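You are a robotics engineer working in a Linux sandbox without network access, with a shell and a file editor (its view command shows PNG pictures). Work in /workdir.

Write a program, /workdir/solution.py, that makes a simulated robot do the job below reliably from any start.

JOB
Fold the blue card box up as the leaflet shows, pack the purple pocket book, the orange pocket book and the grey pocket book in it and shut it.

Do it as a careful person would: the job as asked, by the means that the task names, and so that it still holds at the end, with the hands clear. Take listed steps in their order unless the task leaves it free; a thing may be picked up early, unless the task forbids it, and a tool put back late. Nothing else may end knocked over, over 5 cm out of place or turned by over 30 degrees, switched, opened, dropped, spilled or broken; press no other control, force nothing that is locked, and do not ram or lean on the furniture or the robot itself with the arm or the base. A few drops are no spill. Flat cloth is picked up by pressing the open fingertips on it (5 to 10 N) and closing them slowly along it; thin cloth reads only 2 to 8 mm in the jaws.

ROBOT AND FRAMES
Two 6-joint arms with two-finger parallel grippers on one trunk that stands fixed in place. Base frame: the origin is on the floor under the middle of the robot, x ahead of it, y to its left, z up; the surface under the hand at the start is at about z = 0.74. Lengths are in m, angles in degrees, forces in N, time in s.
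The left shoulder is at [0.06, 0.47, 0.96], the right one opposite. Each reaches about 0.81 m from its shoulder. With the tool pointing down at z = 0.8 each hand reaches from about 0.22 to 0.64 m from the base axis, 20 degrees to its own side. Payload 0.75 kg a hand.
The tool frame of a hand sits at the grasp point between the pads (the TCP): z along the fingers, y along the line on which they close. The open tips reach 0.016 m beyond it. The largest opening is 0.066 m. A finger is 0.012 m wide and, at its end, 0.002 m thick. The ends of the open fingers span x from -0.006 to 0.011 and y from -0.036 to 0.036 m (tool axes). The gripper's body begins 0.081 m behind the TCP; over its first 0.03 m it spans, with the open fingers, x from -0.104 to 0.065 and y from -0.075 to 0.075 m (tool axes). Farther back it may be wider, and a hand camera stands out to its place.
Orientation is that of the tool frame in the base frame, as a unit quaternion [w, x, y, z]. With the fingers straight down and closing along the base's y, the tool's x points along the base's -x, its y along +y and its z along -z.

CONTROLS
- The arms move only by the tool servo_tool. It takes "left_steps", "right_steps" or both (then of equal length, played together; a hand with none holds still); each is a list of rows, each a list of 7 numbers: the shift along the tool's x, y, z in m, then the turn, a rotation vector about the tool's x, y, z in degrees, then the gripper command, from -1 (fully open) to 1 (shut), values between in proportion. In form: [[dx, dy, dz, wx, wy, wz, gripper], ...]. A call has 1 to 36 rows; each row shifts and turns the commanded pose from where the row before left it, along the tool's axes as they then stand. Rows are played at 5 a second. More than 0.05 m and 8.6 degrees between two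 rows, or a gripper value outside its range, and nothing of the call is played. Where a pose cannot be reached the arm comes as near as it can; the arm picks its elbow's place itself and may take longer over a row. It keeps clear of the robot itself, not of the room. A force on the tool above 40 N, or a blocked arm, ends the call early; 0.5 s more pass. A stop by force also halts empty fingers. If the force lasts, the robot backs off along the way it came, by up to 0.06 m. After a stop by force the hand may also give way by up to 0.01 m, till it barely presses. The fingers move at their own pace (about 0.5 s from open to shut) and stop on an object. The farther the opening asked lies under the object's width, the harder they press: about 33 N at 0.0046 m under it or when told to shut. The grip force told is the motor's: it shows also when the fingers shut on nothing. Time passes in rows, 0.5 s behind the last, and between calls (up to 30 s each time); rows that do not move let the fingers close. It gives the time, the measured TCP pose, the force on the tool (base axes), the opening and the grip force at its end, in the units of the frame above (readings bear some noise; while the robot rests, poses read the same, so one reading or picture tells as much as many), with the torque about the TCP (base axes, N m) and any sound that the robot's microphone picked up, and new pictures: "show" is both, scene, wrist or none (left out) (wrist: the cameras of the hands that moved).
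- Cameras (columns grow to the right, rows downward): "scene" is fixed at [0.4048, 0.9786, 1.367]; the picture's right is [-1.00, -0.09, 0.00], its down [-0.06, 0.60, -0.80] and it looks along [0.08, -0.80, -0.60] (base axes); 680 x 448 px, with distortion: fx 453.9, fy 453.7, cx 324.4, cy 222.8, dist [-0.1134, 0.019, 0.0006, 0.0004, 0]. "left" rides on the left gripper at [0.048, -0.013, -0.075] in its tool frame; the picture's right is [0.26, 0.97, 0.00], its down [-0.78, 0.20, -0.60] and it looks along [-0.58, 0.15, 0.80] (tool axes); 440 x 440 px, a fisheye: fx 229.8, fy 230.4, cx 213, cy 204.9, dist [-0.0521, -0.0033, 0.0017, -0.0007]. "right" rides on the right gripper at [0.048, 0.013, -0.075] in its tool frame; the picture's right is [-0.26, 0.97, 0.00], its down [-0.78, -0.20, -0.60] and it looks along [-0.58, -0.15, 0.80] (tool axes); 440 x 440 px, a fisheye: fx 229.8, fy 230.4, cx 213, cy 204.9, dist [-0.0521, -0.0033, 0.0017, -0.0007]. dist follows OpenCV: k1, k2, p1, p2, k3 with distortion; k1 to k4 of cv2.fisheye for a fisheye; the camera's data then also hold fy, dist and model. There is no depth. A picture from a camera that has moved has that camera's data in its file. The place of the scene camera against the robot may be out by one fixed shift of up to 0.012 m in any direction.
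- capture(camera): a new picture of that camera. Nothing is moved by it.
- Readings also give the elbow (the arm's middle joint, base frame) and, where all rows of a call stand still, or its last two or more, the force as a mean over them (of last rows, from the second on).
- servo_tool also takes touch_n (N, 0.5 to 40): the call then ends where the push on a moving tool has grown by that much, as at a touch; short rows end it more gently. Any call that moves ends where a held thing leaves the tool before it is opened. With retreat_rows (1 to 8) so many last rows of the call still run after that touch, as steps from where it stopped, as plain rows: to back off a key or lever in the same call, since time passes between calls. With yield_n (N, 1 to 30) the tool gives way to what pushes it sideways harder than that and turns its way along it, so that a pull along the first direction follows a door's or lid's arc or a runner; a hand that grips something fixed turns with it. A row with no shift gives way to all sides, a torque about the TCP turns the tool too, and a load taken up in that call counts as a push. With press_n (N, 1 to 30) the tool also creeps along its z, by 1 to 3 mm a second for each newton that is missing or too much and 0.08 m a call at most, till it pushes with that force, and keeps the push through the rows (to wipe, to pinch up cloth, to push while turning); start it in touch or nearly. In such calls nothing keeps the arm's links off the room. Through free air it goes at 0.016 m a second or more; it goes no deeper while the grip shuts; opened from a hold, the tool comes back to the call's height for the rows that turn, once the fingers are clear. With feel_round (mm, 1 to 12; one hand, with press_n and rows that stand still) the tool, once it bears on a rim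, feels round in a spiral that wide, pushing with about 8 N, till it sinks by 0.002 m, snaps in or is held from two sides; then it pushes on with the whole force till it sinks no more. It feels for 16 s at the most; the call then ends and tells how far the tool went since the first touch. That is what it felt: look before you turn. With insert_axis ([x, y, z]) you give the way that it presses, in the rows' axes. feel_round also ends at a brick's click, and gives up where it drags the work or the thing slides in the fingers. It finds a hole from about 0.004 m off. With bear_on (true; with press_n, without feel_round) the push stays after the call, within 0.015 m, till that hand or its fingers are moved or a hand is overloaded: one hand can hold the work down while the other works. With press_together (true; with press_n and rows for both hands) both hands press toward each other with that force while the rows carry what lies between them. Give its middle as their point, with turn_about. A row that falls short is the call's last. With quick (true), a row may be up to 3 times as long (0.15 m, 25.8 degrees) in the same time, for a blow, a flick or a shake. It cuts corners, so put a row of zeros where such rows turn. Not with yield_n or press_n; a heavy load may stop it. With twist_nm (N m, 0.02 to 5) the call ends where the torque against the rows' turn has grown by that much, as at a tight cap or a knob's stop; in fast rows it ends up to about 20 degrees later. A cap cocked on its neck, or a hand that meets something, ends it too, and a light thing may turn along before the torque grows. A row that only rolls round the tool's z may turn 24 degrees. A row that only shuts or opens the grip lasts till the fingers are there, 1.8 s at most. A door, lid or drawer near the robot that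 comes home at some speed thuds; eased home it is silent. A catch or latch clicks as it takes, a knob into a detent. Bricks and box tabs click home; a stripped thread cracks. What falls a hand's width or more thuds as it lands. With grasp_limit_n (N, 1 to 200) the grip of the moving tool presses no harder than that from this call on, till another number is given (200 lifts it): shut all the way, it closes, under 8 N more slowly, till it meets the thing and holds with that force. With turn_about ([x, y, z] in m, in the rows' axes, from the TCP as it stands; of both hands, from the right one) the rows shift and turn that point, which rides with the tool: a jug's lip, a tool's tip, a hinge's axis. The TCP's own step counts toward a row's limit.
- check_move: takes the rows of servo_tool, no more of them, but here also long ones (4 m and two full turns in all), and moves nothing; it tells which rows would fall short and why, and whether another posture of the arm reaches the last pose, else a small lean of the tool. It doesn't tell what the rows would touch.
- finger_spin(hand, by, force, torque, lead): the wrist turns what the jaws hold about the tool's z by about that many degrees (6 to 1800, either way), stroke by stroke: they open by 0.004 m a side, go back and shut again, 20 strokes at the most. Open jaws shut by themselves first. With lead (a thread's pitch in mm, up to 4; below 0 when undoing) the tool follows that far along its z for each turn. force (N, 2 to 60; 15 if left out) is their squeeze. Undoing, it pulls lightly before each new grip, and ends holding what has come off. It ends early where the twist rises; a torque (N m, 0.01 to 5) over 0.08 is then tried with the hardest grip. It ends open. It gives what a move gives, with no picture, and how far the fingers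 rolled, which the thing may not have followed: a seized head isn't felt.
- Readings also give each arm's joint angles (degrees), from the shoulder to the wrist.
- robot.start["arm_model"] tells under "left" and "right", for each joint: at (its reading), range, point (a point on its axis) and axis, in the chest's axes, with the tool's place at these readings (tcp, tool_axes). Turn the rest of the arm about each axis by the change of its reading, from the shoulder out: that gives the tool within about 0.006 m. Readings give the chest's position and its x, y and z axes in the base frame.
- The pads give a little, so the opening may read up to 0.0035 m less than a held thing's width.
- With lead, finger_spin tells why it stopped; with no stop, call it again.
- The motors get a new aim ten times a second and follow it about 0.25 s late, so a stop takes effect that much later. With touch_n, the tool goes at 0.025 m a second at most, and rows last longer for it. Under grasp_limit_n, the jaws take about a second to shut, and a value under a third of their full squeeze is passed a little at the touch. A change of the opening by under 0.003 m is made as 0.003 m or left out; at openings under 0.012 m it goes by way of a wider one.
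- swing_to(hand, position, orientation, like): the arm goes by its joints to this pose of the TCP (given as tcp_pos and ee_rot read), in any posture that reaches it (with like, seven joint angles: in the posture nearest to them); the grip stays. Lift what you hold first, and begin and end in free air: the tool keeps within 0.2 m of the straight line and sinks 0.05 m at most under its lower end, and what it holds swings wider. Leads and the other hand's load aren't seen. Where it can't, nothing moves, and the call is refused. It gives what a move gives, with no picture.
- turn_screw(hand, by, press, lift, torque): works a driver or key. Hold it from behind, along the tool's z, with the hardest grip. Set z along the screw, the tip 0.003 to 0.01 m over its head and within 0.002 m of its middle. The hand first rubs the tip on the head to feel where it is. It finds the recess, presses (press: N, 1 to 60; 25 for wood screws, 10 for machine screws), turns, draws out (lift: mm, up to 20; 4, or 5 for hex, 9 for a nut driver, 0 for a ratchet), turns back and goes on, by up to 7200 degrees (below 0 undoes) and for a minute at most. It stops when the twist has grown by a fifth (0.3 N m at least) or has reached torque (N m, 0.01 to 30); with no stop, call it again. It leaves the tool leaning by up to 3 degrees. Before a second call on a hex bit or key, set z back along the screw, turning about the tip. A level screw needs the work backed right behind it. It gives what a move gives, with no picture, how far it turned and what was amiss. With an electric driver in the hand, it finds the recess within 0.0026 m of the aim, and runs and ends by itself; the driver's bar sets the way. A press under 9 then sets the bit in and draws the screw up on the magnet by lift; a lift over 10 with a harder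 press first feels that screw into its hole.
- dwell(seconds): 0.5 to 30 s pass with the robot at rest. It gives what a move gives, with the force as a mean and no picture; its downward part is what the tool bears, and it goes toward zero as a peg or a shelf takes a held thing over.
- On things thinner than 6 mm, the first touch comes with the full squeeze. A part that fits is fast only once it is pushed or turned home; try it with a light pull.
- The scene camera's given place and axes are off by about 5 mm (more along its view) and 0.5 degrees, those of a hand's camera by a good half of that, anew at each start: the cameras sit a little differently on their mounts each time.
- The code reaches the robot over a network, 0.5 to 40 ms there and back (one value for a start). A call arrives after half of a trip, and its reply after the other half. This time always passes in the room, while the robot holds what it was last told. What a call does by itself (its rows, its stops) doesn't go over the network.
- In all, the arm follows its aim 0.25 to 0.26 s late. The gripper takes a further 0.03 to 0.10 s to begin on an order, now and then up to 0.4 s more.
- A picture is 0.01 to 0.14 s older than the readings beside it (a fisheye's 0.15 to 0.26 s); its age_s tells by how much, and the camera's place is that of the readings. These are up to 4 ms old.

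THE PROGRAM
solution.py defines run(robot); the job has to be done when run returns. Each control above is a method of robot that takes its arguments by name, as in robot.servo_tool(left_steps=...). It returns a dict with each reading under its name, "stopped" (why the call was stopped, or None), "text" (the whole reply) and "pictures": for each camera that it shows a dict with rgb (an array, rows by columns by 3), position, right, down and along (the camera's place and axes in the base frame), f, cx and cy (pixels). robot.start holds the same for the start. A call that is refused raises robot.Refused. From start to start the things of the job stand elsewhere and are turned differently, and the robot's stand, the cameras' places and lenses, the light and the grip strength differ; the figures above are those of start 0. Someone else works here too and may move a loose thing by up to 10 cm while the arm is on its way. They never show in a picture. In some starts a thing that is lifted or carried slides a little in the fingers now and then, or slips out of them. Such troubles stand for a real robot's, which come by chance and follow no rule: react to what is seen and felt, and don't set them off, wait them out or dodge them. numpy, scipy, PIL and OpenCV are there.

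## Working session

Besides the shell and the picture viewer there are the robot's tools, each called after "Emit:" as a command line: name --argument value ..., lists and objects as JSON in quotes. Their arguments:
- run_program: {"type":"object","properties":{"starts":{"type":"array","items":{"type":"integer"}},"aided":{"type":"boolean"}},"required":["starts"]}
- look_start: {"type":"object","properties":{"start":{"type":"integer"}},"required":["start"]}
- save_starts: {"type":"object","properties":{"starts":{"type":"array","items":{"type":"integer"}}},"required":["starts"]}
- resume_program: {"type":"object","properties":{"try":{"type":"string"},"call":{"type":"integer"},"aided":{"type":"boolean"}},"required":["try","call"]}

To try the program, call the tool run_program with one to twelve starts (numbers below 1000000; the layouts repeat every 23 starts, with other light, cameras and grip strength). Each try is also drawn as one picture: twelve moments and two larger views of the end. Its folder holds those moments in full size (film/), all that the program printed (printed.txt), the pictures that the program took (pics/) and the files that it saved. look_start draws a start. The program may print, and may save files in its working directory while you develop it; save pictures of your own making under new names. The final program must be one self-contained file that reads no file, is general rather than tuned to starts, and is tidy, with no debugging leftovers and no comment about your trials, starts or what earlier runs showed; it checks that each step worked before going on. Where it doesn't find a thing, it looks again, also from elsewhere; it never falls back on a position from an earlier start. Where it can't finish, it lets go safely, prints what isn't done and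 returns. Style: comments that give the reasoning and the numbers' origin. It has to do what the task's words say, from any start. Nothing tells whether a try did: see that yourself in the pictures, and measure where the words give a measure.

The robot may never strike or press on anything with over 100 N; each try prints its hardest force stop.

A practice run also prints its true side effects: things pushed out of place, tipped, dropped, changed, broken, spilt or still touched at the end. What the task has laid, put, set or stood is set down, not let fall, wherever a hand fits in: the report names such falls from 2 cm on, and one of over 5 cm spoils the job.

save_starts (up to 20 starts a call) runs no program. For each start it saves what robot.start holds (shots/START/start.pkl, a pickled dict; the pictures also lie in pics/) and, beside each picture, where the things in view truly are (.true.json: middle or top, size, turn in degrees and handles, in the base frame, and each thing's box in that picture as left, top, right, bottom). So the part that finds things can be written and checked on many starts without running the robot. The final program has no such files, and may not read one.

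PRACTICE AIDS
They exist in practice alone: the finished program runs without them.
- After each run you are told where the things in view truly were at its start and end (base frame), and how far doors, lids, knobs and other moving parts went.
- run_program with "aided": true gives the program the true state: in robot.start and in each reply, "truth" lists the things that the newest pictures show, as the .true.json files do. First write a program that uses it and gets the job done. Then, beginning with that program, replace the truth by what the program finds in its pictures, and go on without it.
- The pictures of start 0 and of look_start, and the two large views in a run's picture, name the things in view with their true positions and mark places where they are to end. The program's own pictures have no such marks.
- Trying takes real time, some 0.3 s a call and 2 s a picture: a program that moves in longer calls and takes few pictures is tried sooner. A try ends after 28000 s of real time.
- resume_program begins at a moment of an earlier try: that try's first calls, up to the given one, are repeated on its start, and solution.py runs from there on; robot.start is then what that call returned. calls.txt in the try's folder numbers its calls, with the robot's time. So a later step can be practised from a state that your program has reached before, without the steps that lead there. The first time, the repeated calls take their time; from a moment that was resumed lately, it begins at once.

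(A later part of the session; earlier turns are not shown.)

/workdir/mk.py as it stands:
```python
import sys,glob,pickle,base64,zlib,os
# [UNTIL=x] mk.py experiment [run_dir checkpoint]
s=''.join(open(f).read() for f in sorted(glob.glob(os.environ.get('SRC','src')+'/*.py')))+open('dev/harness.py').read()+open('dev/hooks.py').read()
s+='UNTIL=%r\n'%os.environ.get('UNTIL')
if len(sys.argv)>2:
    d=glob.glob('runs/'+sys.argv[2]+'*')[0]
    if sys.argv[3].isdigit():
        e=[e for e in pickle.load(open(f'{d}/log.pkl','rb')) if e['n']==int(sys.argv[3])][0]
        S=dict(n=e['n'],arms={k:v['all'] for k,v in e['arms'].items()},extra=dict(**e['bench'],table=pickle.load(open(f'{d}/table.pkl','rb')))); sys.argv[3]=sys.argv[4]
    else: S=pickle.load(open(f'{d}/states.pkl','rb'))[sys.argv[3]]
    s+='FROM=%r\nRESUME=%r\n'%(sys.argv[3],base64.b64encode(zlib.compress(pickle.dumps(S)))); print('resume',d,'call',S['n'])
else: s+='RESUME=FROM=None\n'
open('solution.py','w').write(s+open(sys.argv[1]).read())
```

```bash
cd /workdir && cat src/70_fold.py && cat dev/f4.py
```

```text
# --------------------------------------------------------------------------------------- folding

LIFTED = 21    # once the hand has rocked this far, a flat panel's edge no longer slips off the finger


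def rest_angle(held):
    """Where a crease springs back to from the angle at which it was held for some seconds.

    This is a straight line through angles measured on this card."""
    return 0.664 * (held - 14)


def leaning_in(point, lean, back, headings):
    """Poses of the right hand, leaning in low over the box's right side, its jaws one above the other.

    The back of the lower finger lies on the point, `back` from its tip. With a heading over 0 the hand
    comes more from behind."""
    contact = TIP - (0, 2 + 0.42 * back, back)
    return [tool_at(point, rot_z(heading) @ rot_y(lean) @ axes(-Z, -X), contact) for heading in headings]


class Stroke:
    """The geometry of one bend of a crease. One finger holds the card down before the crease;
    the other takes the panel's far edge and is rocked up over the first.

    The small lengths, of 1.3 to 2.5 mm, allow for half the card's thickness and for the fingertips' rounding."""

    def __init__(self, crease, edge, goal, farthest):
        out, _, height = apply(inverse(crease), edge)
        self.crease, self.out, self.height, self.flat = crease, out, max(height, 0), height < 6
        self.length, self.angle = np.hypot(out, self.height), atan2(self.height, out)
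        # The holding finger stands as far from the crease as the jaws allow, which gives the most bend.
        stand = WIDE - out if self.flat else np.clip(WIDE - 5 - max(0, out) - 1.5 * sin(self.angle), 5, farthest)
        self.stand = stand
        # The hand is rocked to this tilt.
        top = 45 if self.angle < 42 else 35
        while self.bend(top) > goal and top > 10:
            top -= 1
        # There the jaws close further, until the edge would meet the holding finger.
        goal = min(goal, top + 88 + asin((stand * cos(top) - 2.5 * sin(top) - 1.3) / self.length))
        if goal > top + 90:
            closed = (stand * sin(goal) + 1.5 + 2.3 * cos(goal)) / sin(goal - top)
        else:
            closed = self.span(top, goal)
        self.top, self.goal, self.closed = top, goal, max(closed, NARROW)
        # On the way up the jaws are told to close to this, so that they keep squeezing.
        self.pinch = max(self.span(top) - 12, self.closed, 30, stand * cos(top) + 12)

    def bend(self, tilt):
        """The crease's angle with the hand rocked to a tilt."""
        return tilt + asin((self.height + self.stand * sin(tilt)) / self.length)

    def span(self, tilt, bent=None):
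        """The opening at which the jaws then touch the edge."""
        return self.stand * cos(tilt) + self.length * cos((bent or self.bend(tilt)) - tilt) - 2.5 * sin(tilt)

    def tool(self, way, tilt, opening, lift=0):
        """The hand's pose. The holding fingertip rolls back a little as the hand rocks."""
        spot = (-self.stand - 1.8 - 0.07 * max(tilt, 0), 0, 1.3 + lift)
        return self.crease @ tool_at(spot, rot_y(-tilt) @ axes(-Z, way * X), TIP - Y * way * (opening / 2 + 1.8))

    def pinching(self, way, tilt):
        return self.tool(way, tilt, max(self.span(tilt), self.pinch)), self.pinch

    def beyond_edge(self, way, distance, lift=0):
        """The pose with the outer fingertip on the table beyond a flat panel's edge, the other clear of the card."""
        spot = (self.out + distance, 0, lift - CARD / 2)
        return self.crease @ tool_at(spot, rot_y(5) @ axes(-Z, way * X), TIP + Y * way * WIDE / 2)


class Folder(Mover):
    """The folds, all made with the left hand."""

    def meet_edge(self, stroke, way):
        """Feel for the table well beyond a flat panel's edge, then draw the fingertip in until it nudges the blank.

        Moves the stroke to where the edge then lies, and returns the height at which the table was felt."""
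        # The finger comes down wide, since a folded panel may stand on that edge.
        self.approach(stroke.beyond_edge(way, 18, 6), WIDE)
        self.play([(stroke.beyond_edge(way, 7, 4), None)], speed=4)
        self.play([(stroke.beyond_edge(way, 7), None)], speed=1.5)
        self.play([(stroke.beyond_edge(way, 7), None)], -4 * Z)
        floor = self.fingertips(way)[2]
        # A fingertip that bears on the table sticks to it, and one that rises too far passes over the card.
        lift = floor + 0.6
        for _ in range(3):
            self.play([(stroke.beyond_edge(way, 5, lift + 0.4), None)], speed=1)
            self.play([(stroke.beyond_edge(way, -5, lift), None)], -3 * stroke.crease[:3, 0], speed=2)
            over = self.fingertips(way)[2] - floor
            say("over %.1f" % over)
            if over < CARD:
                break
            lift -= over - 0.6
        felt = apply(inverse(stroke.crease), self.fingertips(way))[0]
        stroke.crease = stroke.crease @ pose(p=(felt - stroke.out) * X)
        self.rep("met %.1f" % floor, stroke.crease)
        return floor

    def lift_edge(self, stroke, way, count):
        """Pinch a flat panel's edge and lift it off the table."""
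        arm, outward, floor = self.left, stroke.crease[:3, 0], self.meet_edge(stroke, way)
        # The hand rocks until the outer fingertip just leaves the table; then the other bears all the load.
        # That is a matter of tenths of a millimetre, so each new try takes it a little differently.
        for low in np.arange(-2.9, 0, 0.3):
            self.play([(stroke.tool(way, low, WIDE), None)], -15 * Z, turn_speed=1.2)
            if self.fingertips(way)[2] > floor + (-0.1, -0.3, 0.1, -0.5)[count % 4]:
                break
        # The jaws are told to close by so little that a holding finger which slips does not get to the crease.
        self.play([(stroke.tool(way, low, WIDE), 56)], -15 * Z - 2 * outward, rest=5, grasp_limit_n=5)
        stroke.stand, stroke.crease = arm.gap() - stroke.out, stroke.crease @ pose(p=(arm.gap() - WIDE) * X)
        # Only friction lifts the edge. Rather than squeeze harder, the hand drags at the blank as
        # hard as the table lets it; and it goes slowly, so that the crease has time to give.
        self.play([(stroke.tool(way, 0, stroke.span(0)), None)], -25 * Z - 3 * outward, turn_speed=1.2)
        self.play([(pose(p=-0.2 * min(tilt, 14) * outward) @ stroke.tool(way, tilt, stroke.span(tilt)), None)
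                   for tilt in (0, 0, 2, 4, 6, *np.linspace(8, LIFTED, 27))], -25 * Z - 6.5 * outward, grasp_limit_n=9)
        self.rep("%s %.1f o=%.1f O=%.1f" % (stroke.name, low, stroke.stand + stroke.out, stroke.span(LIFTED)), stroke.crease)

    def take_edge(self, stroke, way):
        """Stand the holding finger on the card, and gently pinch the edge of a panel that is already raised."""
        self.approach(stroke.tool(way, 0, WIDE, 4), WIDE)
        self.play([(stroke.tool(way, 0, WIDE), None)], speed=1.5)
        self.play([(stroke.tool(way, 0, WIDE), None)], -11 * Z)
        self.play([stroke.pinching(way, 0)], -11 * Z, rest=6, grasp_limit_n=5)
        self.play([stroke.pinching(way, 0)], -21 * Z)

    def rock(self, stroke, way, squeeze):
        """Rock the pinched edge over and hold it there while the crease sets.

        Returns the angle reached, or 0 after a slip."""
        press, reached = -21 * Z - 3 * stroke.crease[:3, 0], stroke.bend(stroke.top)
        tilts = np.linspace(LIFTED if stroke.flat else 0, stroke.top, 16 if stroke.angle < 42 else 8)
        self.play([stroke.pinching(way, tilt) for tilt in tilts], press, grasp_limit_n=squeeze)
        self.rep("%s top %d d=%.0f O=%.1f" % (stroke.name, stroke.top, stroke.stand, stroke.span(stroke.top)), stroke.crease)
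        if self.left.gap() >= stroke.pinch + 2:
            self.wait(3)
            return reached
        # Card that was low still keeps the jaws apart at the top, unless the finger has slipped off its edge.
        if stroke.height <= 15:
            return 0
        if stroke.pinch > stroke.closed + 3:
            openings = np.arange(stroke.closed, stroke.pinch - 3, 4)[::-1]
            stops = [(stroke.tool(way, stroke.top, opening), opening) for opening in openings]
            self.play(stops, press, rest=1, grasp_limit_n=15)
            self.rep("closed g=%.0f end=%.1f" % (stroke.goal, stroke.closed), stroke.crease)
        self.wait(6)
        return stroke.goal

    def release(self, stroke, way, tilt):
        """Let the panel spring back gently, with the holding finger still on the card, and rise."""
        gap = self.left.gap()
        openings = np.arange(WIDE, max(12, gap + 3), -6)[::-1]
        stops = [(stroke.tool(way, tilt, min(WIDE, opening + 6)), opening) for opening in openings]
        self.play([(stroke.tool(way, tilt, min(WIDE, gap + 4)), None), *stops], -12 * Z)
        self.play([(stroke.tool(way, less, WIDE), WIDE) for less in np.linspace(tilt, 0, 8)], -6 * Z, turn_speed=7)
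        self.play([(stroke.tool(way, 0, WIDE, lift), None) for lift in (6, 70)], speed=20)

    def bend(self, name, goal, rim, farthest, count):
        """Bend a crease towards an angle in one stroke, by the far edge of the panel `rim`.

        The holding finger stays within `farthest` of the crease. Returns the angle reached, or 0 after a slip."""
        self.keep_off()
        arm, crease = self.use(self.left), self.box.crease(name)
        if name in SIDES:
            # A side that lies far from the shoulder is worked on near its closer end.
            away = apply(inverse(self.box.place @ crease), arm.shoulder)[1]
            crease = crease @ pose(p=np.sign(away) * np.clip(abs(away) - 430, 0, 40) * Y)
        # From above, a panel that is raised by less than 16 degrees cannot be told from a flat one.
        if self.box.angles[name] < 16:
            self.box.angles[name] = 0
        stroke = Stroke(crease, self.box.edge(rim), goal, farthest)
        stroke.name = name

        def poses(way):
            rocked = [stroke.tool(way, tilt, WIDE) for tilt in np.linspace(0, stroke.top, 4)]
            feeling = [stroke.beyond_edge(way, 18)] if stroke.flat else []
            return [stroke.tool(way, 0, WIDE, 80), *feeling, *rocked, stroke.tool(way, stroke.top, 20)]

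        way = self.reach(poses, pressed=apply(crease, [(0, 0, 0), (-stroke.stand, 0, 0)]))
        if stroke.flat:
            self.lift_edge(stroke, way, count)
        else:
            self.take_edge(stroke, way)
        # Squeezed hard, a panel with a second crease in it would buckle at that one.
        reached = self.rock(stroke, way, 6 if not stroke.flat else 9 if rim == name else 7)
        self.release(stroke, way, stroke.top)
        return reached

    def fold(self, name, goal, least, rim=None, farthest=46):
        """Bend a crease stroke by stroke, over to `goal`, until it stays at `least` or beyond."""
        for count in range(24):
            if self.box.angles[name] >= least:
                return
            reached = self.attempt(self.bend, name, goal, rim or name, farthest, count)
            if reached:
                self.box.angles[name] = max(self.box.angles[name], rest_angle(reached))
            loose = {name: np.arange(0, self.box.angles[name] + 13 if reached else 121, 3)}
            if name.endswith("side") and reached and reached > 150:
                # Bent right over, a side presses its ears on the walls, which bends them back.
                self.box.angles.update({ear: -32 for ear in PANELS if PANELS[ear][0] == name})
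            # A steep panel is looked at from over the box's middle. From there a low one would have the
            # outline of a flat one, so that is looked at from beyond its edge.
            self.see(loose, apply(self.box.crease(name), X * (65 if self.box.angles[name] < 45 else -75)))
            if reached == goal:
                goal += np.clip(least + 2 - self.box.angles[name], 3, 8)
        if self.box.angles[name] < least - 4:
            raise Failed("the %s does not stay folded" % name)

    def fold_sides(self):
        """The nearer side comes first: once it stands, the blank can be turned by it."""
        shoulder = apply(inverse(self.box.place), self.left.shoulder)
        for side in sorted(SIDES, key=lambda side: np.linalg.norm(self.box.edge(side) - shoulder)):
            # By rest_angle it takes 150 degrees to stay square; the rest makes up for the arm's give.
            self.fold(side, 163, 89)
            self.mark(side)

    def turn_ear(self, name, goal):
        """Take an ear by its faces and swing it in."""
        arm, (side, outward, crease, _) = self.use(self.left), PANELS[name]
        upward, start = PANELS[side][1], self.box.angles[name]

        def tool(way, angle, lift=0, ease=0, upright=90):
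            # Meanwhile the side leans out, so that the ear's tip clears the card and the slots in it.
            box = self.box.folded({side: upright - 6 * ease, name: angle})
            spot = upward * (137 + lift) + outward * (crease + depth(name) - 17) + Z * CARD / 2
            T = box.frame(name) @ tool_at(spot, axes(-upward, way * Z))
            # The hand leans so as to press the side's far end on the table, against the box's turning along.
            pitch = np.cross(outward, Z) * (5 if "back" in name else 3) * ease
            return about(upward * 106.5 + outward * 64, rot(pitch)) @ T

        def swing(way, count):
            return [tool(way, start + (goal - start) * u, 0, u ** 0.5) for u in np.linspace(0, 1, count)]

        way = self.reach(lambda w: [tool(w, start, 60), *swing(w, 7), tool(w, rest_angle(goal), upright=97)])
        self.approach(tool(way, start, 22), 30)
        self.play([(tool(way, start), None)], speed=8)
        self.play([(tool(way, start), 0)], rest=2, grasp_limit_n=200)
        self.rep(name + " grip")
        if arm.holds_card():
            self.play([(T, None) for T in swing(way, 26)[1:]])
            self.rep("turned")
            self.wait(5)
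            self.box.angles[name] = rest_angle(goal)
            back = [tool(way, goal + (rest_angle(goal) - goal) * u, 0, 1 - u) for u in np.linspace(0, 1, 9)[1:]]
            self.play([(T, None) for T in back], turn_speed=8.4)
            self.rep("back")
            # The side stays where it is left, so it is tipped in until the ear sits on the base and slips in the jaws.
            self.play([(tool(way, rest_angle(goal), upright=97), None)], turn_speed=2, rest=5)
            self.rep("in")
        self.let_go(arm)

    def fold_ear(self, name):
        """Turn an ear in until it is seen to stay about square, which by rest_angle takes 151 degrees."""
        side, outward = PANELS[name][:2]
        for _ in range(5):
            loose = {side: np.arange(70, 101, 2), name: np.arange(-45, 100, 3)}
            camera = self.see(loose, outward * 70 + PANELS[side][1] * 50)
            if self.box.angles[name] > 10:
                angle = find_cut_edge(camera, self.box, name, np.arange(10, 120))
                say(name, angle)
                self.box.angles[name] = angle or 45
                if self.box.angles[name] > 80:
                    return
            self.attempt(self.turn_ear, name, 151)
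        raise Failed("the %s does not stay folded" % name)

    def fold_ears(self):
        for corner in ("right front", "right back", "left back", "left front"):
            self.fold_ear(corner + " ear")

    def raise_front(self):
        """Get the front wall to stay half up, with its top bent over."""
        for count in range(16):
            if self.box.angles["front wall"] > 44:
                return
            if self.box.angles["front wall"] < 16:
                # Only with its top out of the way do the jaws span the wall.
                self.fold("wall top", 143, 81, "inner wall", 36)
            reached = self.attempt(self.bend, "front wall", 95, "front wall", 5, count)
            if reached:
                self.box.angles["front wall"] = rest_angle(reached)
            # A steeper wall with its top less bent has much the same outline, so only likely angles are tried.
            likely = np.arange(0, rest_angle(reached or 95) + 6, 3)
            self.see({"front wall": likely, "wall top": np.arange(0, 121, 3)}, (0, -20, 0))
        raise Failed("the front wall does not stay up")

    def hold(self, left, holds):
        """Hold the box still for a move of the left hand, and return the best way round for that.

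        The right hand presses down on a wall in one of the poses `holds`."""
        options = [(way, hold) for way in (1, -1) for hold in holds
                   if all(hands_apart(T, hold) > 18 for T in left(way))]
        way, hold = self.reach(lambda option: left(option[0]), options,
                               lambda option: [option[1], up(60) @ option[1]], [apply(holds[0], TIP) * (1, 1, 0)])
        arm = self.use(self.right)
        self.approach(up(9) @ hold, 0, arm)
        self.play([(hold, 0)], arm=arm, speed=3)
        # It also bears inwards, where the ears prop the wall.
        for share in (0.3, 0.6, 0.8, 1, 1.2):
            self.play([(pose(p=-1.5 * share * X) @ hold, 0)], -20 * share * Z, arm=arm)
            if self.link.reply["right_contact_force"][2] > 18:
                break
        self.rep("hold", arm=arm)
        return way

    def roll(self):
        """Push the front wall upright with one finger, wrap its top over the ears with the other, and pinch it flat.

        The wall is 48 mm high; upright, its outer face is at y = -65.5 and the inner wall's crease at y = -57.2."""
        arm, start = self.left, self.box.angles["front wall"]
        # The wall pushes back with about 5 N, which would turn the box if it were far from the holding hand.
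        x = 35

        def tool(way, outer, lean, opening):
            return tool_at((x, *outer), rot_x(lean) @ axes(-Z, way * Y), TIP - Y * way * opening / 2), opening

        def pushing(way, wall, off=0):
            return tool(way, (-65.5 - 48 * cos(wall) - off, 48 * sin(wall) - 9), 0, WIDE)

        def wrapping(way, bend):
            far = np.interp(bend, (110, 150), (39, 47))
            inner = vec(-57.2 + far * sin(bend) - 1.5 * cos(bend), 49 + far * cos(bend) + 1.5 * sin(bend))
            outer = vec(-65, min(39, inner[1]))
            return tool(way, outer, atan2(*(inner - outer)[::-1]), np.linalg.norm(inner - outer))

        def poses(way):
            first = pushing(way, start, 7)[0]
            return [up(80) @ first, first, wrapping(way, 53)[0], wrapping(way, 170)[0]]

        way = self.hold(poses, leaning_in((106.5, 25, 49.6), 56, 14, (-25, -8, 10, 30, 50)))
        self.approach(up(55) @ pushing(way, start, 7)[0], WIDE)
        self.play([pushing(way, start, 7)], speed=10)
        for share, walls in enumerate(np.linspace(start, 90, 9).reshape(3, 3), 1):
            self.play([pushing(way, wall) for wall in walls], 1.5 * share * Y, speed=4, grasp_limit_n=200)
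        self.rep("push")
        if self.fingertips()[2] > 42.5:
            raise Stopped("the finger rode up on the front wall")
        press = 4.5 * Y - 2 * Z
        self.play([tool(way, (-65.5, 39), 42, WIDE)], press, turn_speed=3)
        self.rep("lean")
        # The jaws are quicker than the arm, so they follow it a row later.
        self.play([(tool(way, (-65.5, 39), 42, opening)[0], min(WIDE, opening + 3.5))
                   for opening in np.linspace(WIDE, 50, 6)], press)
        self.rep("over")
        if self.link.reply["left_grasp_force"] > 8:
            raise Stopped("the finger caught on the inner wall's edge")
        for share, bends in enumerate(np.linspace(53, 152, 24).reshape(4, 6)):
            self.play([wrapping(way, bend) for bend in bends], press - 3 * share * Z, speed=5)
            self.rep("wrap")
        for _ in range(7):
            # At this opening the inner fingertip passes the inner wall's edge and comes down on the base.
            self.play([tool(way, (-65.5, 4.5), -3, 31.5)], press - 7 * Z, rest=1)
            rolled = self.pinch(way, x)
            if rolled:
                break
        if rolled:
            self.box.angles.update({name: 90 for name in PANELS if name.endswith(("side", "front ear", "front wall"))})
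            self.box.angles.update({"wall top": 72, "inner wall": 106})
        self.let_go(arm)
        return rolled

    def pinch(self, way, x):
        """Pinch the inner wall against the outer one. Returns whether they now lie together.

        The tabs scrape over the base with about all the force that the jaws have. Rocking the hand
        makes the inner finger lift them a little."""
        def tool(height, lean, opening):
            return tool_at((x, -65.5, height), rot_x(lean) @ axes(-Z, way * Y), TIP - Y * way * opening / 2)

        # The double wall reads 8.4 mm with the tabs over their slots, and 9.3 mm with them on the slots' edges.
        for n in range(6):
            gap = self.left.gap()
            T = tool(5.5, 2 * n - 3, gap - 5) if gap > 15 else tool(6 + n, 0, 9)
            self.play([(T, 0)], rest=3, grasp_limit_n=200)
            self.rep("shut")
            if self.left.gap() < 8.7:
                break
        together = 6 < self.left.gap() < 11.5
        # Its creases drive the inner wall down into the slots, once the jaws ease enough to let it slide.
        for squeeze in (200, 20, 14, 10, 7) if together else ():
            clicks = self.link.clicks
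            self.play([(tool(5, 0, 8.3), 0)], -2 * Z, rest=6, grasp_limit_n=squeeze)
            self.rep("ease")
            if self.link.clicks > clicks:
                break
        return together

    def seat_tabs(self):
        """Pinch the double wall once more, over each tab."""
        arm = self.use(self.left)

        def tool(way, x, height):
            return tool_at((x, WALL_MIDDLE, height), axes(-Z, way * Y))

        way = self.reach(lambda w: [tool(w, x, height) for x in (-40, 40) for height in (90, 5)])
        for x in (-40, 40):
            self.approach(tool(way, x, 62), 30)
            self.play([(tool(way, x, 5), None), (tool(way, x, 5), 14)], speed=8, rest=2)
            self.pinch(way, x)
            self.let_go(arm)

    def press_ridge(self):
        """Press the wall's top flat. Returns how high it then stands."""
        arm = self.use(self.left)

        def tool(way, height):
            return tool_at((0, WALL_MIDDLE + 3, height), axes(-Z, way * X))

        way = self.reach(lambda w: [tool(w, 100), tool(w, 50)], pressed=[(0, -64, 0)])
        self.approach(tool(way, 59), WIDE)
        self.play([(tool(way, 52), None)], speed=2)
        for force in (8, 16, 23):
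            self.play([(tool(way, 51), None)], -force * Z, rest=2)
        self.rep("ridge")
        self.wait(2)
        height = apply(arm.pose(), TIP)[2] - TABLE
        self.play([(tool(way, lift), None) for lift in (57, 100)])
        return height

    def lock_front(self):
        """Roll the front wall over the ears, until its two tabs have clicked into their slots."""
        for attempt in range(4):
            clicks = self.link.clicks
            if self.box.angles["front wall"] < 80:
                self.raise_front()
                self.mark("front")
                # A roll that fails leaves the sides leaning out, and then the wall would lever the ears inwards.
                for side in SIDES if attempt else ():
                    with suppress(Failed):
                        self.attempt(self.slide, [self.box.place] * 2, 0, [side])
                self.attempt(self.roll)
                self.see({"front wall": np.arange(0, 91, 2)}, (0, 0, 0))
                self.mark("rolled")
            if self.box.angles["front wall"] > 80:
                if self.link.clicks < clicks + 2:
                    self.attempt(self.seat_tabs)
                height = self.attempt(self.press_ridge)
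                self.box.angles.update({"wall top": 90, "inner wall": 90})
                self.see({"front wall": np.arange(30, 91, 2)}, (0, 0, 0))
                # With its tabs in the slots the wall is 51 mm high, and 2.5 mm more if they stand on the base.
                if self.box.angles["front wall"] > 80 and height and (height < 52 or self.link.clicks >= 2):
                    self.box.angles["front wall"], self.locked = 90, True
                    return
        raise Failed("the front wall does not lock")

    def fold_lid_edges(self):
        """The wings must stay just beyond square to pass inside the side walls.

        The flap is only started here, and bent further as it is tucked in."""
        for wing in ("left lid wing", "right lid wing"):
            self.fold(wing, 156, 88)
        self.fold("lid flap", 100, 52)


def main(robot):
    J=revive(robot,Packer); BENCH.append(J)
    _rock=Folder.rock
    def rock(self, stroke, way, squeeze): return _rock(self,stroke,way,SQ if stroke.flat else LOW)
    def take_edge(self, stroke, way):
        self.approach(stroke.tool(way, 0, WIDE, 4), WIDE)
        self.play([(stroke.tool(way, 0, WIDE), None)], speed=1.5)
        self.play([(stroke.tool(way, 0, WIDE), None)], -11 * Z)
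        self.play([stroke.pinching(way, 0)], -11 * Z, rest=6, grasp_limit_n=LOW)
        self.play([stroke.pinching(way, 0)], -21 * Z)
        self.rep("taken", stroke.crease)
    Folder.rock=rock; Folder.take_edge=take_edge
    try: J.fold("wall top", 143, 81, "inner wall", 36)
    finally: print('\n'.join(re.sub(r'LS=.*RBE=\S*|\| box.*|.[fb]e.\d+','',l) for l in OUT))
```

```bash
cd /workdir && python3 mk.py dev/f4.py 113 ears; echo "SQ,LOW=12.5,2" >> solution.py; tail -5 solution.py; cat mk_all.sh mk_rand.sh
```

```text
resume runs/113_start154 call 360
        self.rep("taken", stroke.crease)
    Folder.rock=rock; Folder.take_edge=take_edge
    try: J.fold("wall top", 143, 81, "inner wall", 36)
    finally: print('\n'.join(re.sub(r'LS=.*RBE=\S*|\| box.*|.[fb]e.\d+','',l) for l in OUT))
SQ,LOW=12.5,2
(timeout 560 python3 mock.py dev/f2.py 0 2 8 11 12 19 21 24 27 31 33 35 45 48 49 51 > v/m1.txt 2>&1 & timeout 560 python3 mock.py dev/f2.py 52 53 55 57 59 60 61 62 63 64 65 66 67 68 69 80 83 > v/m2.txt 2>&1; wait); cat v/m1.txt v/m2.txt | sed -E 's/(lef|rig|ove) //g' > v/mock.txt
A=""; B=""
for s in "$@"; do for i in 0 2 8 11 12 19 21 24 27 31 33 35 45 48 49 51; do A="$A $((s*1000+i))"; done; for i in 52 53 55 57 59 60 61 62 63 64 65 66 67 68 69 80 83; do B="$B $((s*1000+i))"; done; done
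(python3 mock.py dev/f2.py $A > v/m1.txt 2>&1 & python3 mock.py dev/f2.py $B > v/m2.txt 2>&1; wait); cat v/m1.txt v/m2.txt | sed -E 's/(lef|rig|ove) //g' > v/mock.txt
```

Emit:
resume_program --try "113_start154" --call 360 --aided true

```text
start 154: the program ran to its end; ended at 802 s after 101 calls; force stops 0; side effects: none; picture: runs/123_start154/film.png
truly, at the start (base frame, m): blue card box middle [0.428, 0.298, 0.741], turned -71.0 degrees; purple pocket book middle [0.341, 0.031, 0.748], turned 13.0 degrees; blue card box inside top [0.43, 0.299, 0.743], turned -71.0 degrees; orange pocket book middle [0.505, 0.063, 0.748], turned -110.0 degrees; grey pocket book middle [0.333, -0.239, 0.748], turned -87.0 degrees; letter i block middle [0.279, -0.06, 0.752], turned -82.0 degrees; blue card box right front ear middle [0.384, 0.146, 0.741], turned to -0.0 degrees (shut 90.0, open 0.0); blue card box right side middle [0.47, 0.174, 0.741], turned to 0.0 degrees (shut 90.0, open 0.0); blue card box left side middle [0.386, 0.422, 0.741], turned to 0.0 degrees (shut 90.0, open 0.0); blue card box left back ear middle [0.47, 0.45, 0.741], turned to 0.0 degrees (shut 90.0, open 0.0); letter r block middle [0.517, -0.214, 0.752], turned -90.0 degrees; blue card box back wall middle [0.512, 0.326, 0.741], turned to -0.0 degrees (shut 90.0, open 0.0); blue card box left front ear middle [0.301, 0.393, 0.741], turned to -0.0 degrees (shut 90.0, open 0.0); blue card box left lid wing middle [0.555, 0.467, 0.741], turned to 0.0 degrees (shut 90.0, open 0.0); blue card box inner wall middle [0.293, 0.253, 0.741], turned to -0.0 degrees (shut 90.0, open 0.0); blue card box wall top middle [0.318, 0.262, 0.741], turned to -0.0 degrees (shut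 90.0, open 0.0)
truly, at the end (base frame, m): blue card box middle [0.443, 0.313, 0.742], turned -58.0 degrees; purple pocket book middle [0.341, 0.031, 0.748], turned 13.0 degrees; blue card box inside top [0.444, 0.314, 0.743], turned -58.0 degrees; orange pocket book middle [0.348, -0.097, 0.748], turned 151.0 degrees; grey pocket book middle [0.333, -0.239, 0.748], turned -87.0 degrees; blue card box right front ear middle [0.431, 0.215, 0.765], turned to 88.1 degrees (shut 90.0, open 0.0); blue card box inner wall middle [0.342, 0.25, 0.765], turned to 88.0 degrees (shut 90.0, open 0.0); blue card box left front ear middle [0.35, 0.345, 0.765], turned to 87.7 degrees (shut 90.0, open 0.0); blue card box right side middle [0.499, 0.223, 0.766], turned to 91.9 degrees (shut 90.0, open 0.0); blue card box front wall middle [0.368, 0.266, 0.741], turned to 0.0 degrees (shut 90.0, open 0.0); blue card box left side middle [0.387, 0.403, 0.766], turned to 91.9 degrees (shut 90.0, open 0.0); blue card box wall top middle [0.345, 0.252, 0.742], turned to 1.5 degrees (shut 90.0, open 0.0); blue card box right back ear middle [0.537, 0.279, 0.765], turned to 88.6 degrees (shut 90.0, open 0.0); blue card box left back ear middle [0.454, 0.413, 0.765], turned to 87.0 degrees (shut 90.0, open 0.0); blue card box back wall middle [0.518, 0.36, 0.742], turned to -0.1 degrees (shut 90.0, open 0.0); blue card box lid middle [0.588, 0.404, 0.741], turned to 0.0 degrees (shut 90.0, open 0.0)
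truly, parts that move: blue card box right front ear turns from 90 (shut) to 0 (open) degrees: -0 at the start, -0 to 88.2 on the way, 88.1 at the end; blue card box right side turns from 90 (shut) to 0 (open) degrees: 0 at the start, 0 to 91.9 on the way, 91.9 at the end; blue card box left side turns from 90 (shut) to 0 (open) degrees: 0 at the start, 0 to 91.9 on the way, 91.9 at the end; blue card box left back ear turns from 90 (shut) to 0 (open) degrees: 0 at the start, 0 to 87.2 on the way, 87 at the end; blue card box back wall turns from 90 (shut) to 0 (open) degrees: -0 at the start, -0.1 to -0 on the way, -0.1 at the end; blue card box left front ear turns from 90 (shut) to 0 (open) degrees: -0 at the start, -0 to 88.1 on the way, 87.7 at the end; blue card box left lid wing turns from 90 (shut) to 0 (open) degrees: 0 at the start, 0 to 0 on the way, 0 at the end; blue card box inner wall turns from 90 (shut) to 0 (open) degrees: -0 at the start, -0.1 to 147.5 on the way, 88 at the end
#369 over 0.1
#369 met 1.4 tips [53.2  0.8  0. ] [-12.3   0.4   5.9] open 65.8 0.2 F [ 2. -4.  2.]  
#378 wall top -1.4 o=65.3 O=63.4 tips [46.3  1.1 24.5] [-12.7   1.1   2.4] open 63.0 6.6 F [11. -8. 29.]  WT=14.8 IW=14.5 
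#379 wall top top 45 d=12 O=59.3 tips [21.5  0.9 36.1] [-12.5   0.6   3.1] open 47.4 0.1 F [ 7. -5. 18.]  IW=2.2 
#386 see 0.99 188 err [ 4.1 -1.7] -1.2   wt+2 iw-2  IW=2.2 
#394 over 1.1
#394 met 1.4 tips [53.2  1.7  1.1] [-12.6   1.5   6.8] open 66.0 0.1 F [ 2. -4.  2.]  IW=2.5 
#398 wall top -2.9 o=57.7 O=56.5 tips [51.5  3.3 22.2] [-1.1  3.6  2.3] open 56.2 0.1 F [ 14. -10.  29.]  WT=13.6 IW=16.2 
#399 wall top top 45 d=4 O=54.5 tips [35.5  2.9 38.8] [0.3 3.5 3.6] open 49.8 8.3 F [ 8. -2. 20.]  WT=8.6 IW=50.6 
#407 see 0.99 168 err [ 4.7 -2.1] -1.2   wt+23 iw-25  WT=0.6 IW=25.3 
#413 taken tips [46.9  0.4  2.1] [-10.    0.4   2.2] open 56.9 4.5 F [ 2. -4. 24.]  IW=25.9 
#414 wall top top 45 d=12 O=50.8 tips [19.   0.5 32.2] [-10.2   0.7   3.4] open 41.0 2.1 F [ 8. -7. 19.]  WT=3.2 IW=88 
#422 see 0.99 162 err [ 4.3 -2.5] -1.0   wt+45 iw-48  WT=1 IW=48.4 
#432 taken tips [33.7  0.4  2.2] [-21.4   0.6   2.4] open 55.1 1.5 F [ 1. -2. 19.]  WT=1.1 IW=50.6 
#433 wall top top 35 d=23 O=30.7 tips [ 2.6  0.1 19.3] [-22.    0.2   2.5] open 29.8 0.2 F [ 7. -7. 23.]  WT=10.6 IW=104.5 
#434 closed g=141 end=14.9 tips [-8.6  0.2 11. ] [-20.5   0.3   2.7] open 14.5 0.1 F [ 8. -6. 20.]  WT=10 IW=143.1 
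#442 see 0.99 202 err [ 3.6 -0.5] -1.0   wt+79 iw-85  WT=1.5 IW=84.9 
#451 taken tips [10.4 -0.7  2.1] [-35.7  -0.8   2. ] open 46.1 1.1 F [ 2. -1. 24.]  WT=1.5 IW=87.6 
#452 wall top top 35 d=36 O=28.1 tips [-3.1 -0.7 24.9] [-36.   -0.6   2.3] open 39.8 0.0 F [ 7. -6. 22.]  WT=4.8 IW=116.1 
#453 closed g=143 end=22.4 tips [-18.1  -0.6  15.1] [-35.8  -0.6   2.8] open 21.6 0.1 F [ 8. -6. 21.]  WT=8 IW=147.5 
#461 see 0.99 205 err [ 4.2 -0.6] -1.0   wt+82 iw-88  WT=1.5 IW=88
```

```bash
cd /workdir && ls runs/108_start154 runs/112_start154 runs/113_start154 | head -40; grep -h "wall top" runs/11[2-9]_start154/out.txt runs/12[0-2]_start154/out.txt 2>/dev/null | cut -c1-220 | head -60
```

```text
runs/108_start154:
calls.txt
film
film.png
pics
printed.txt
solution.py

runs/112_start154:
calls.txt
film
film.png
log.pkl
out.txt
pics
printed.txt
solution.py
states.pkl
table.pkl

runs/113_start154:
calls.txt
film
film.png
log.pkl
out.txt
pics
printed.txt
solution.py
states.pkl
table.pkl
#377 wall top -1.7 o=65.2 O=63.3 tips [46.5  1.6 24.3] [-12.5   1.6   2.4] open 63.0 7.1 F [11. -6. 28.] LS=91.9 RS=91.9 LFE=87.9 RFE=88.2 LBE=87.2 RBE=88.7 WT=15.3 IW=14.7 | box [0.426, 0.304, 0.742] -59 tilt 0
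#378 wall top top 45 d=12 O=59.2 tips [28.9  1.4 44.1] [-12.8   1.4   3.2] open 58.4 6.3 F [ 9. -7. 27.] LS=91.9 RS=91.9 LFE=87.9 RFE=88.2 LBE=87.2 RBE=88.7 WT=44.5 IW=14.7 | box [0.426, 0.304, 0.742] -59 tilt 0
#394 wall top top 45 d=11 O=51.9 tips [24.6 -0.3 38.5] [-11.3  -0.4   3. ] open 50.5 3.8 F [ 9. -9. 27.] LS=91.9 RS=91.9 LFE=87.9 RFE=88.2 LBE=87.2 RBE=88.7 WT=63.9 IW=12.4 | box [0.426, 0.304, 0.742] -59 tilt 0
#413 wall top top 45 d=17 O=42.3 tips [ 6.7  0.2 24.3] [-14.9   0.2   3.2] open 30.2 0.0 F [ 8. -5. 15.] LS=91.9 RS=91.9 LFE=87.8 RFE=88.2 LBE=87.1 RBE=88.6 WT=98 IW=10.8 | box [0.427, 0.303, 0.742] -59 tilt 0
#433 wall top top 35 d=36 O=28.1 tips [-2.  -0.9 24.4] [-33.7  -0.8   2.6] open 38.5 0.0 F [ 9. -9. 24.] LS=91.9 RS=91.9 LFE=87.8 RFE=88.1 LBE=87.1 RBE=88.6 WT=108.1 IW=4.6 | box [0.429, 0.303, 0.742] -59 tilt 0
#459 front wall top 45 d=16 O=56.5 tips [22.9 -0.1 42.2] [-16.8  -0.3   3. ] open 55.8 5.7 F [10. -8. 26.] LS=91.8 RS=91.9 LFE=88.8 RFE=88.8 LBE=87 RBE=88.6 FW=59.9 WT=90.7 IW=1.5 | box [0.442, 0.309, 0.741] -59 tilt 0
#478 front wall top 45 d=5 O=40.2 tips [24.4  0.2 28.8] [-1.4  0.6  3. ] open 36.5 6.3 F [ 12. -10.  26.] LS=91.8 RS=91.9 LFE=89.3 RFE=89.3 LBE=86.9 RBE=88.4 FW=79.6 WT=82.4 IW=1.5 | box [0.445, 0.309, 0.741] -59 tilt 0
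#377 wall top -1.7 o=65.3 O=63.4 tips [46.5  0.2 24.3] [-12.7   0.7   2.2] open 63.1 6.6 F [ 11. -10.  30.] LS=91.9 RS=91.9 LFE=87.9 RFE=88.2 LBE=87.2 RBE=88.7 WT=15.3 IW=14.7 | box [0.426, 0.304, 0.742] -59 tilt 0
#378 wall top -1.7 o=65.3 O=63.4 tips [46.7 -0.1 24.3] [-12.5   0.1   2.5] open 63.1 6.9 F [ 11. -10.  30.] LS=91.9 RS=91.9 LFE=87.9 RFE=88.2 LBE=87.2 RBE=88.7 WT=15.3 IW=14.7 | box [0.426, 0.304, 0.742] -59 tilt 0
#377 wall top -1.7 o=65.3 O=63.4 tips [46.8  1.1 24.1] [-12.4   1.2   2.3] open 63.1 6.9 F [11. -9. 28.] LS=91.9 RS=91.9 LFE=87.9 RFE=88.2 LBE=87.2 RBE=88.7 WT=14.9 IW=14.6 | box [0.426, 0.303, 0.742] -59 tilt 0
#171 front wall top 45 d=5 O=35.2 tips [13.7  3.3 24.8] [-8.9  3.4  3.6] open 31.0 0.1 F [ 8. -3. 19.] LS=91.4 RS=88.9 LFE=97.5 RFE=97.6 LBE=86.7 RBE=87.6 FW=90.8 WT=26.2 IW=64.1 | box [0.422, 0.171, 0.741] -95 tilt 0
#377 wall top -1.7 o=65.4 O=63.5 tips [46.5  1.5 24.4] [-12.6   1.2   2.3] open 63.1 6.8 F [11. -9. 28.] LS=91.9 RS=91.9 LFE=87.9 RFE=88.2 LBE=87.2 RBE=88.7 WT=15.4 IW=14.7 | box [0.426, 0.304, 0.742] -59 tilt 0
#378 wall top top 45 d=12 O=59.4 tips [28.9  1.2 43.8] [-12.7   1.3   3.1] open 58.2 8.4 F [ 8. -8. 27.] LS=91.9 RS=91.9 LFE=87.9 RFE=88.2 LBE=87.2 RBE=88.7 WT=44.1 IW=15 | box [0.426, 0.304, 0.742] -59 tilt 0
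#393 wall top top 45 d=10 O=52.3 tips [27.6 -0.2 37.7] [-7.1  0.5  3.1] open 49.0 3.1 F [10. -9. 25.] LS=91.9 RS=91.9 LFE=87.9 RFE=88.2 LBE=87.2 RBE=88.7 WT=60.2 IW=12.6 | box [0.426, 0.303, 0.742] -59 tilt 0
#410 wall top top 45 d=15 O=44.6 tips [ 8.2  2.  24.7] [-14.3   2.1   3.3] open 31.0 0.0 F [ 7. -3. 14.] LS=91.9 RS=91.9 LFE=87.8 RFE=88.2 LBE=87.1 RBE=88.6 WT=96.3 IW=11.3 | box [0.428, 0.305, 0.742] -59 tilt 0
#428 wall top top 35 d=36 O=28.1 tips [-1.8 -0.6 24.8] [-34.   -0.5   2.7] open 39.0 0.1 F [ 9. -8. 23.] LS=91.9 RS=91.9 LFE=87.8 RFE=88.1 LBE=87.1 RBE=88.6 WT=108.1 IW=4.4 | box [0.427, 0.303, 0.742] -59 tilt 0
```

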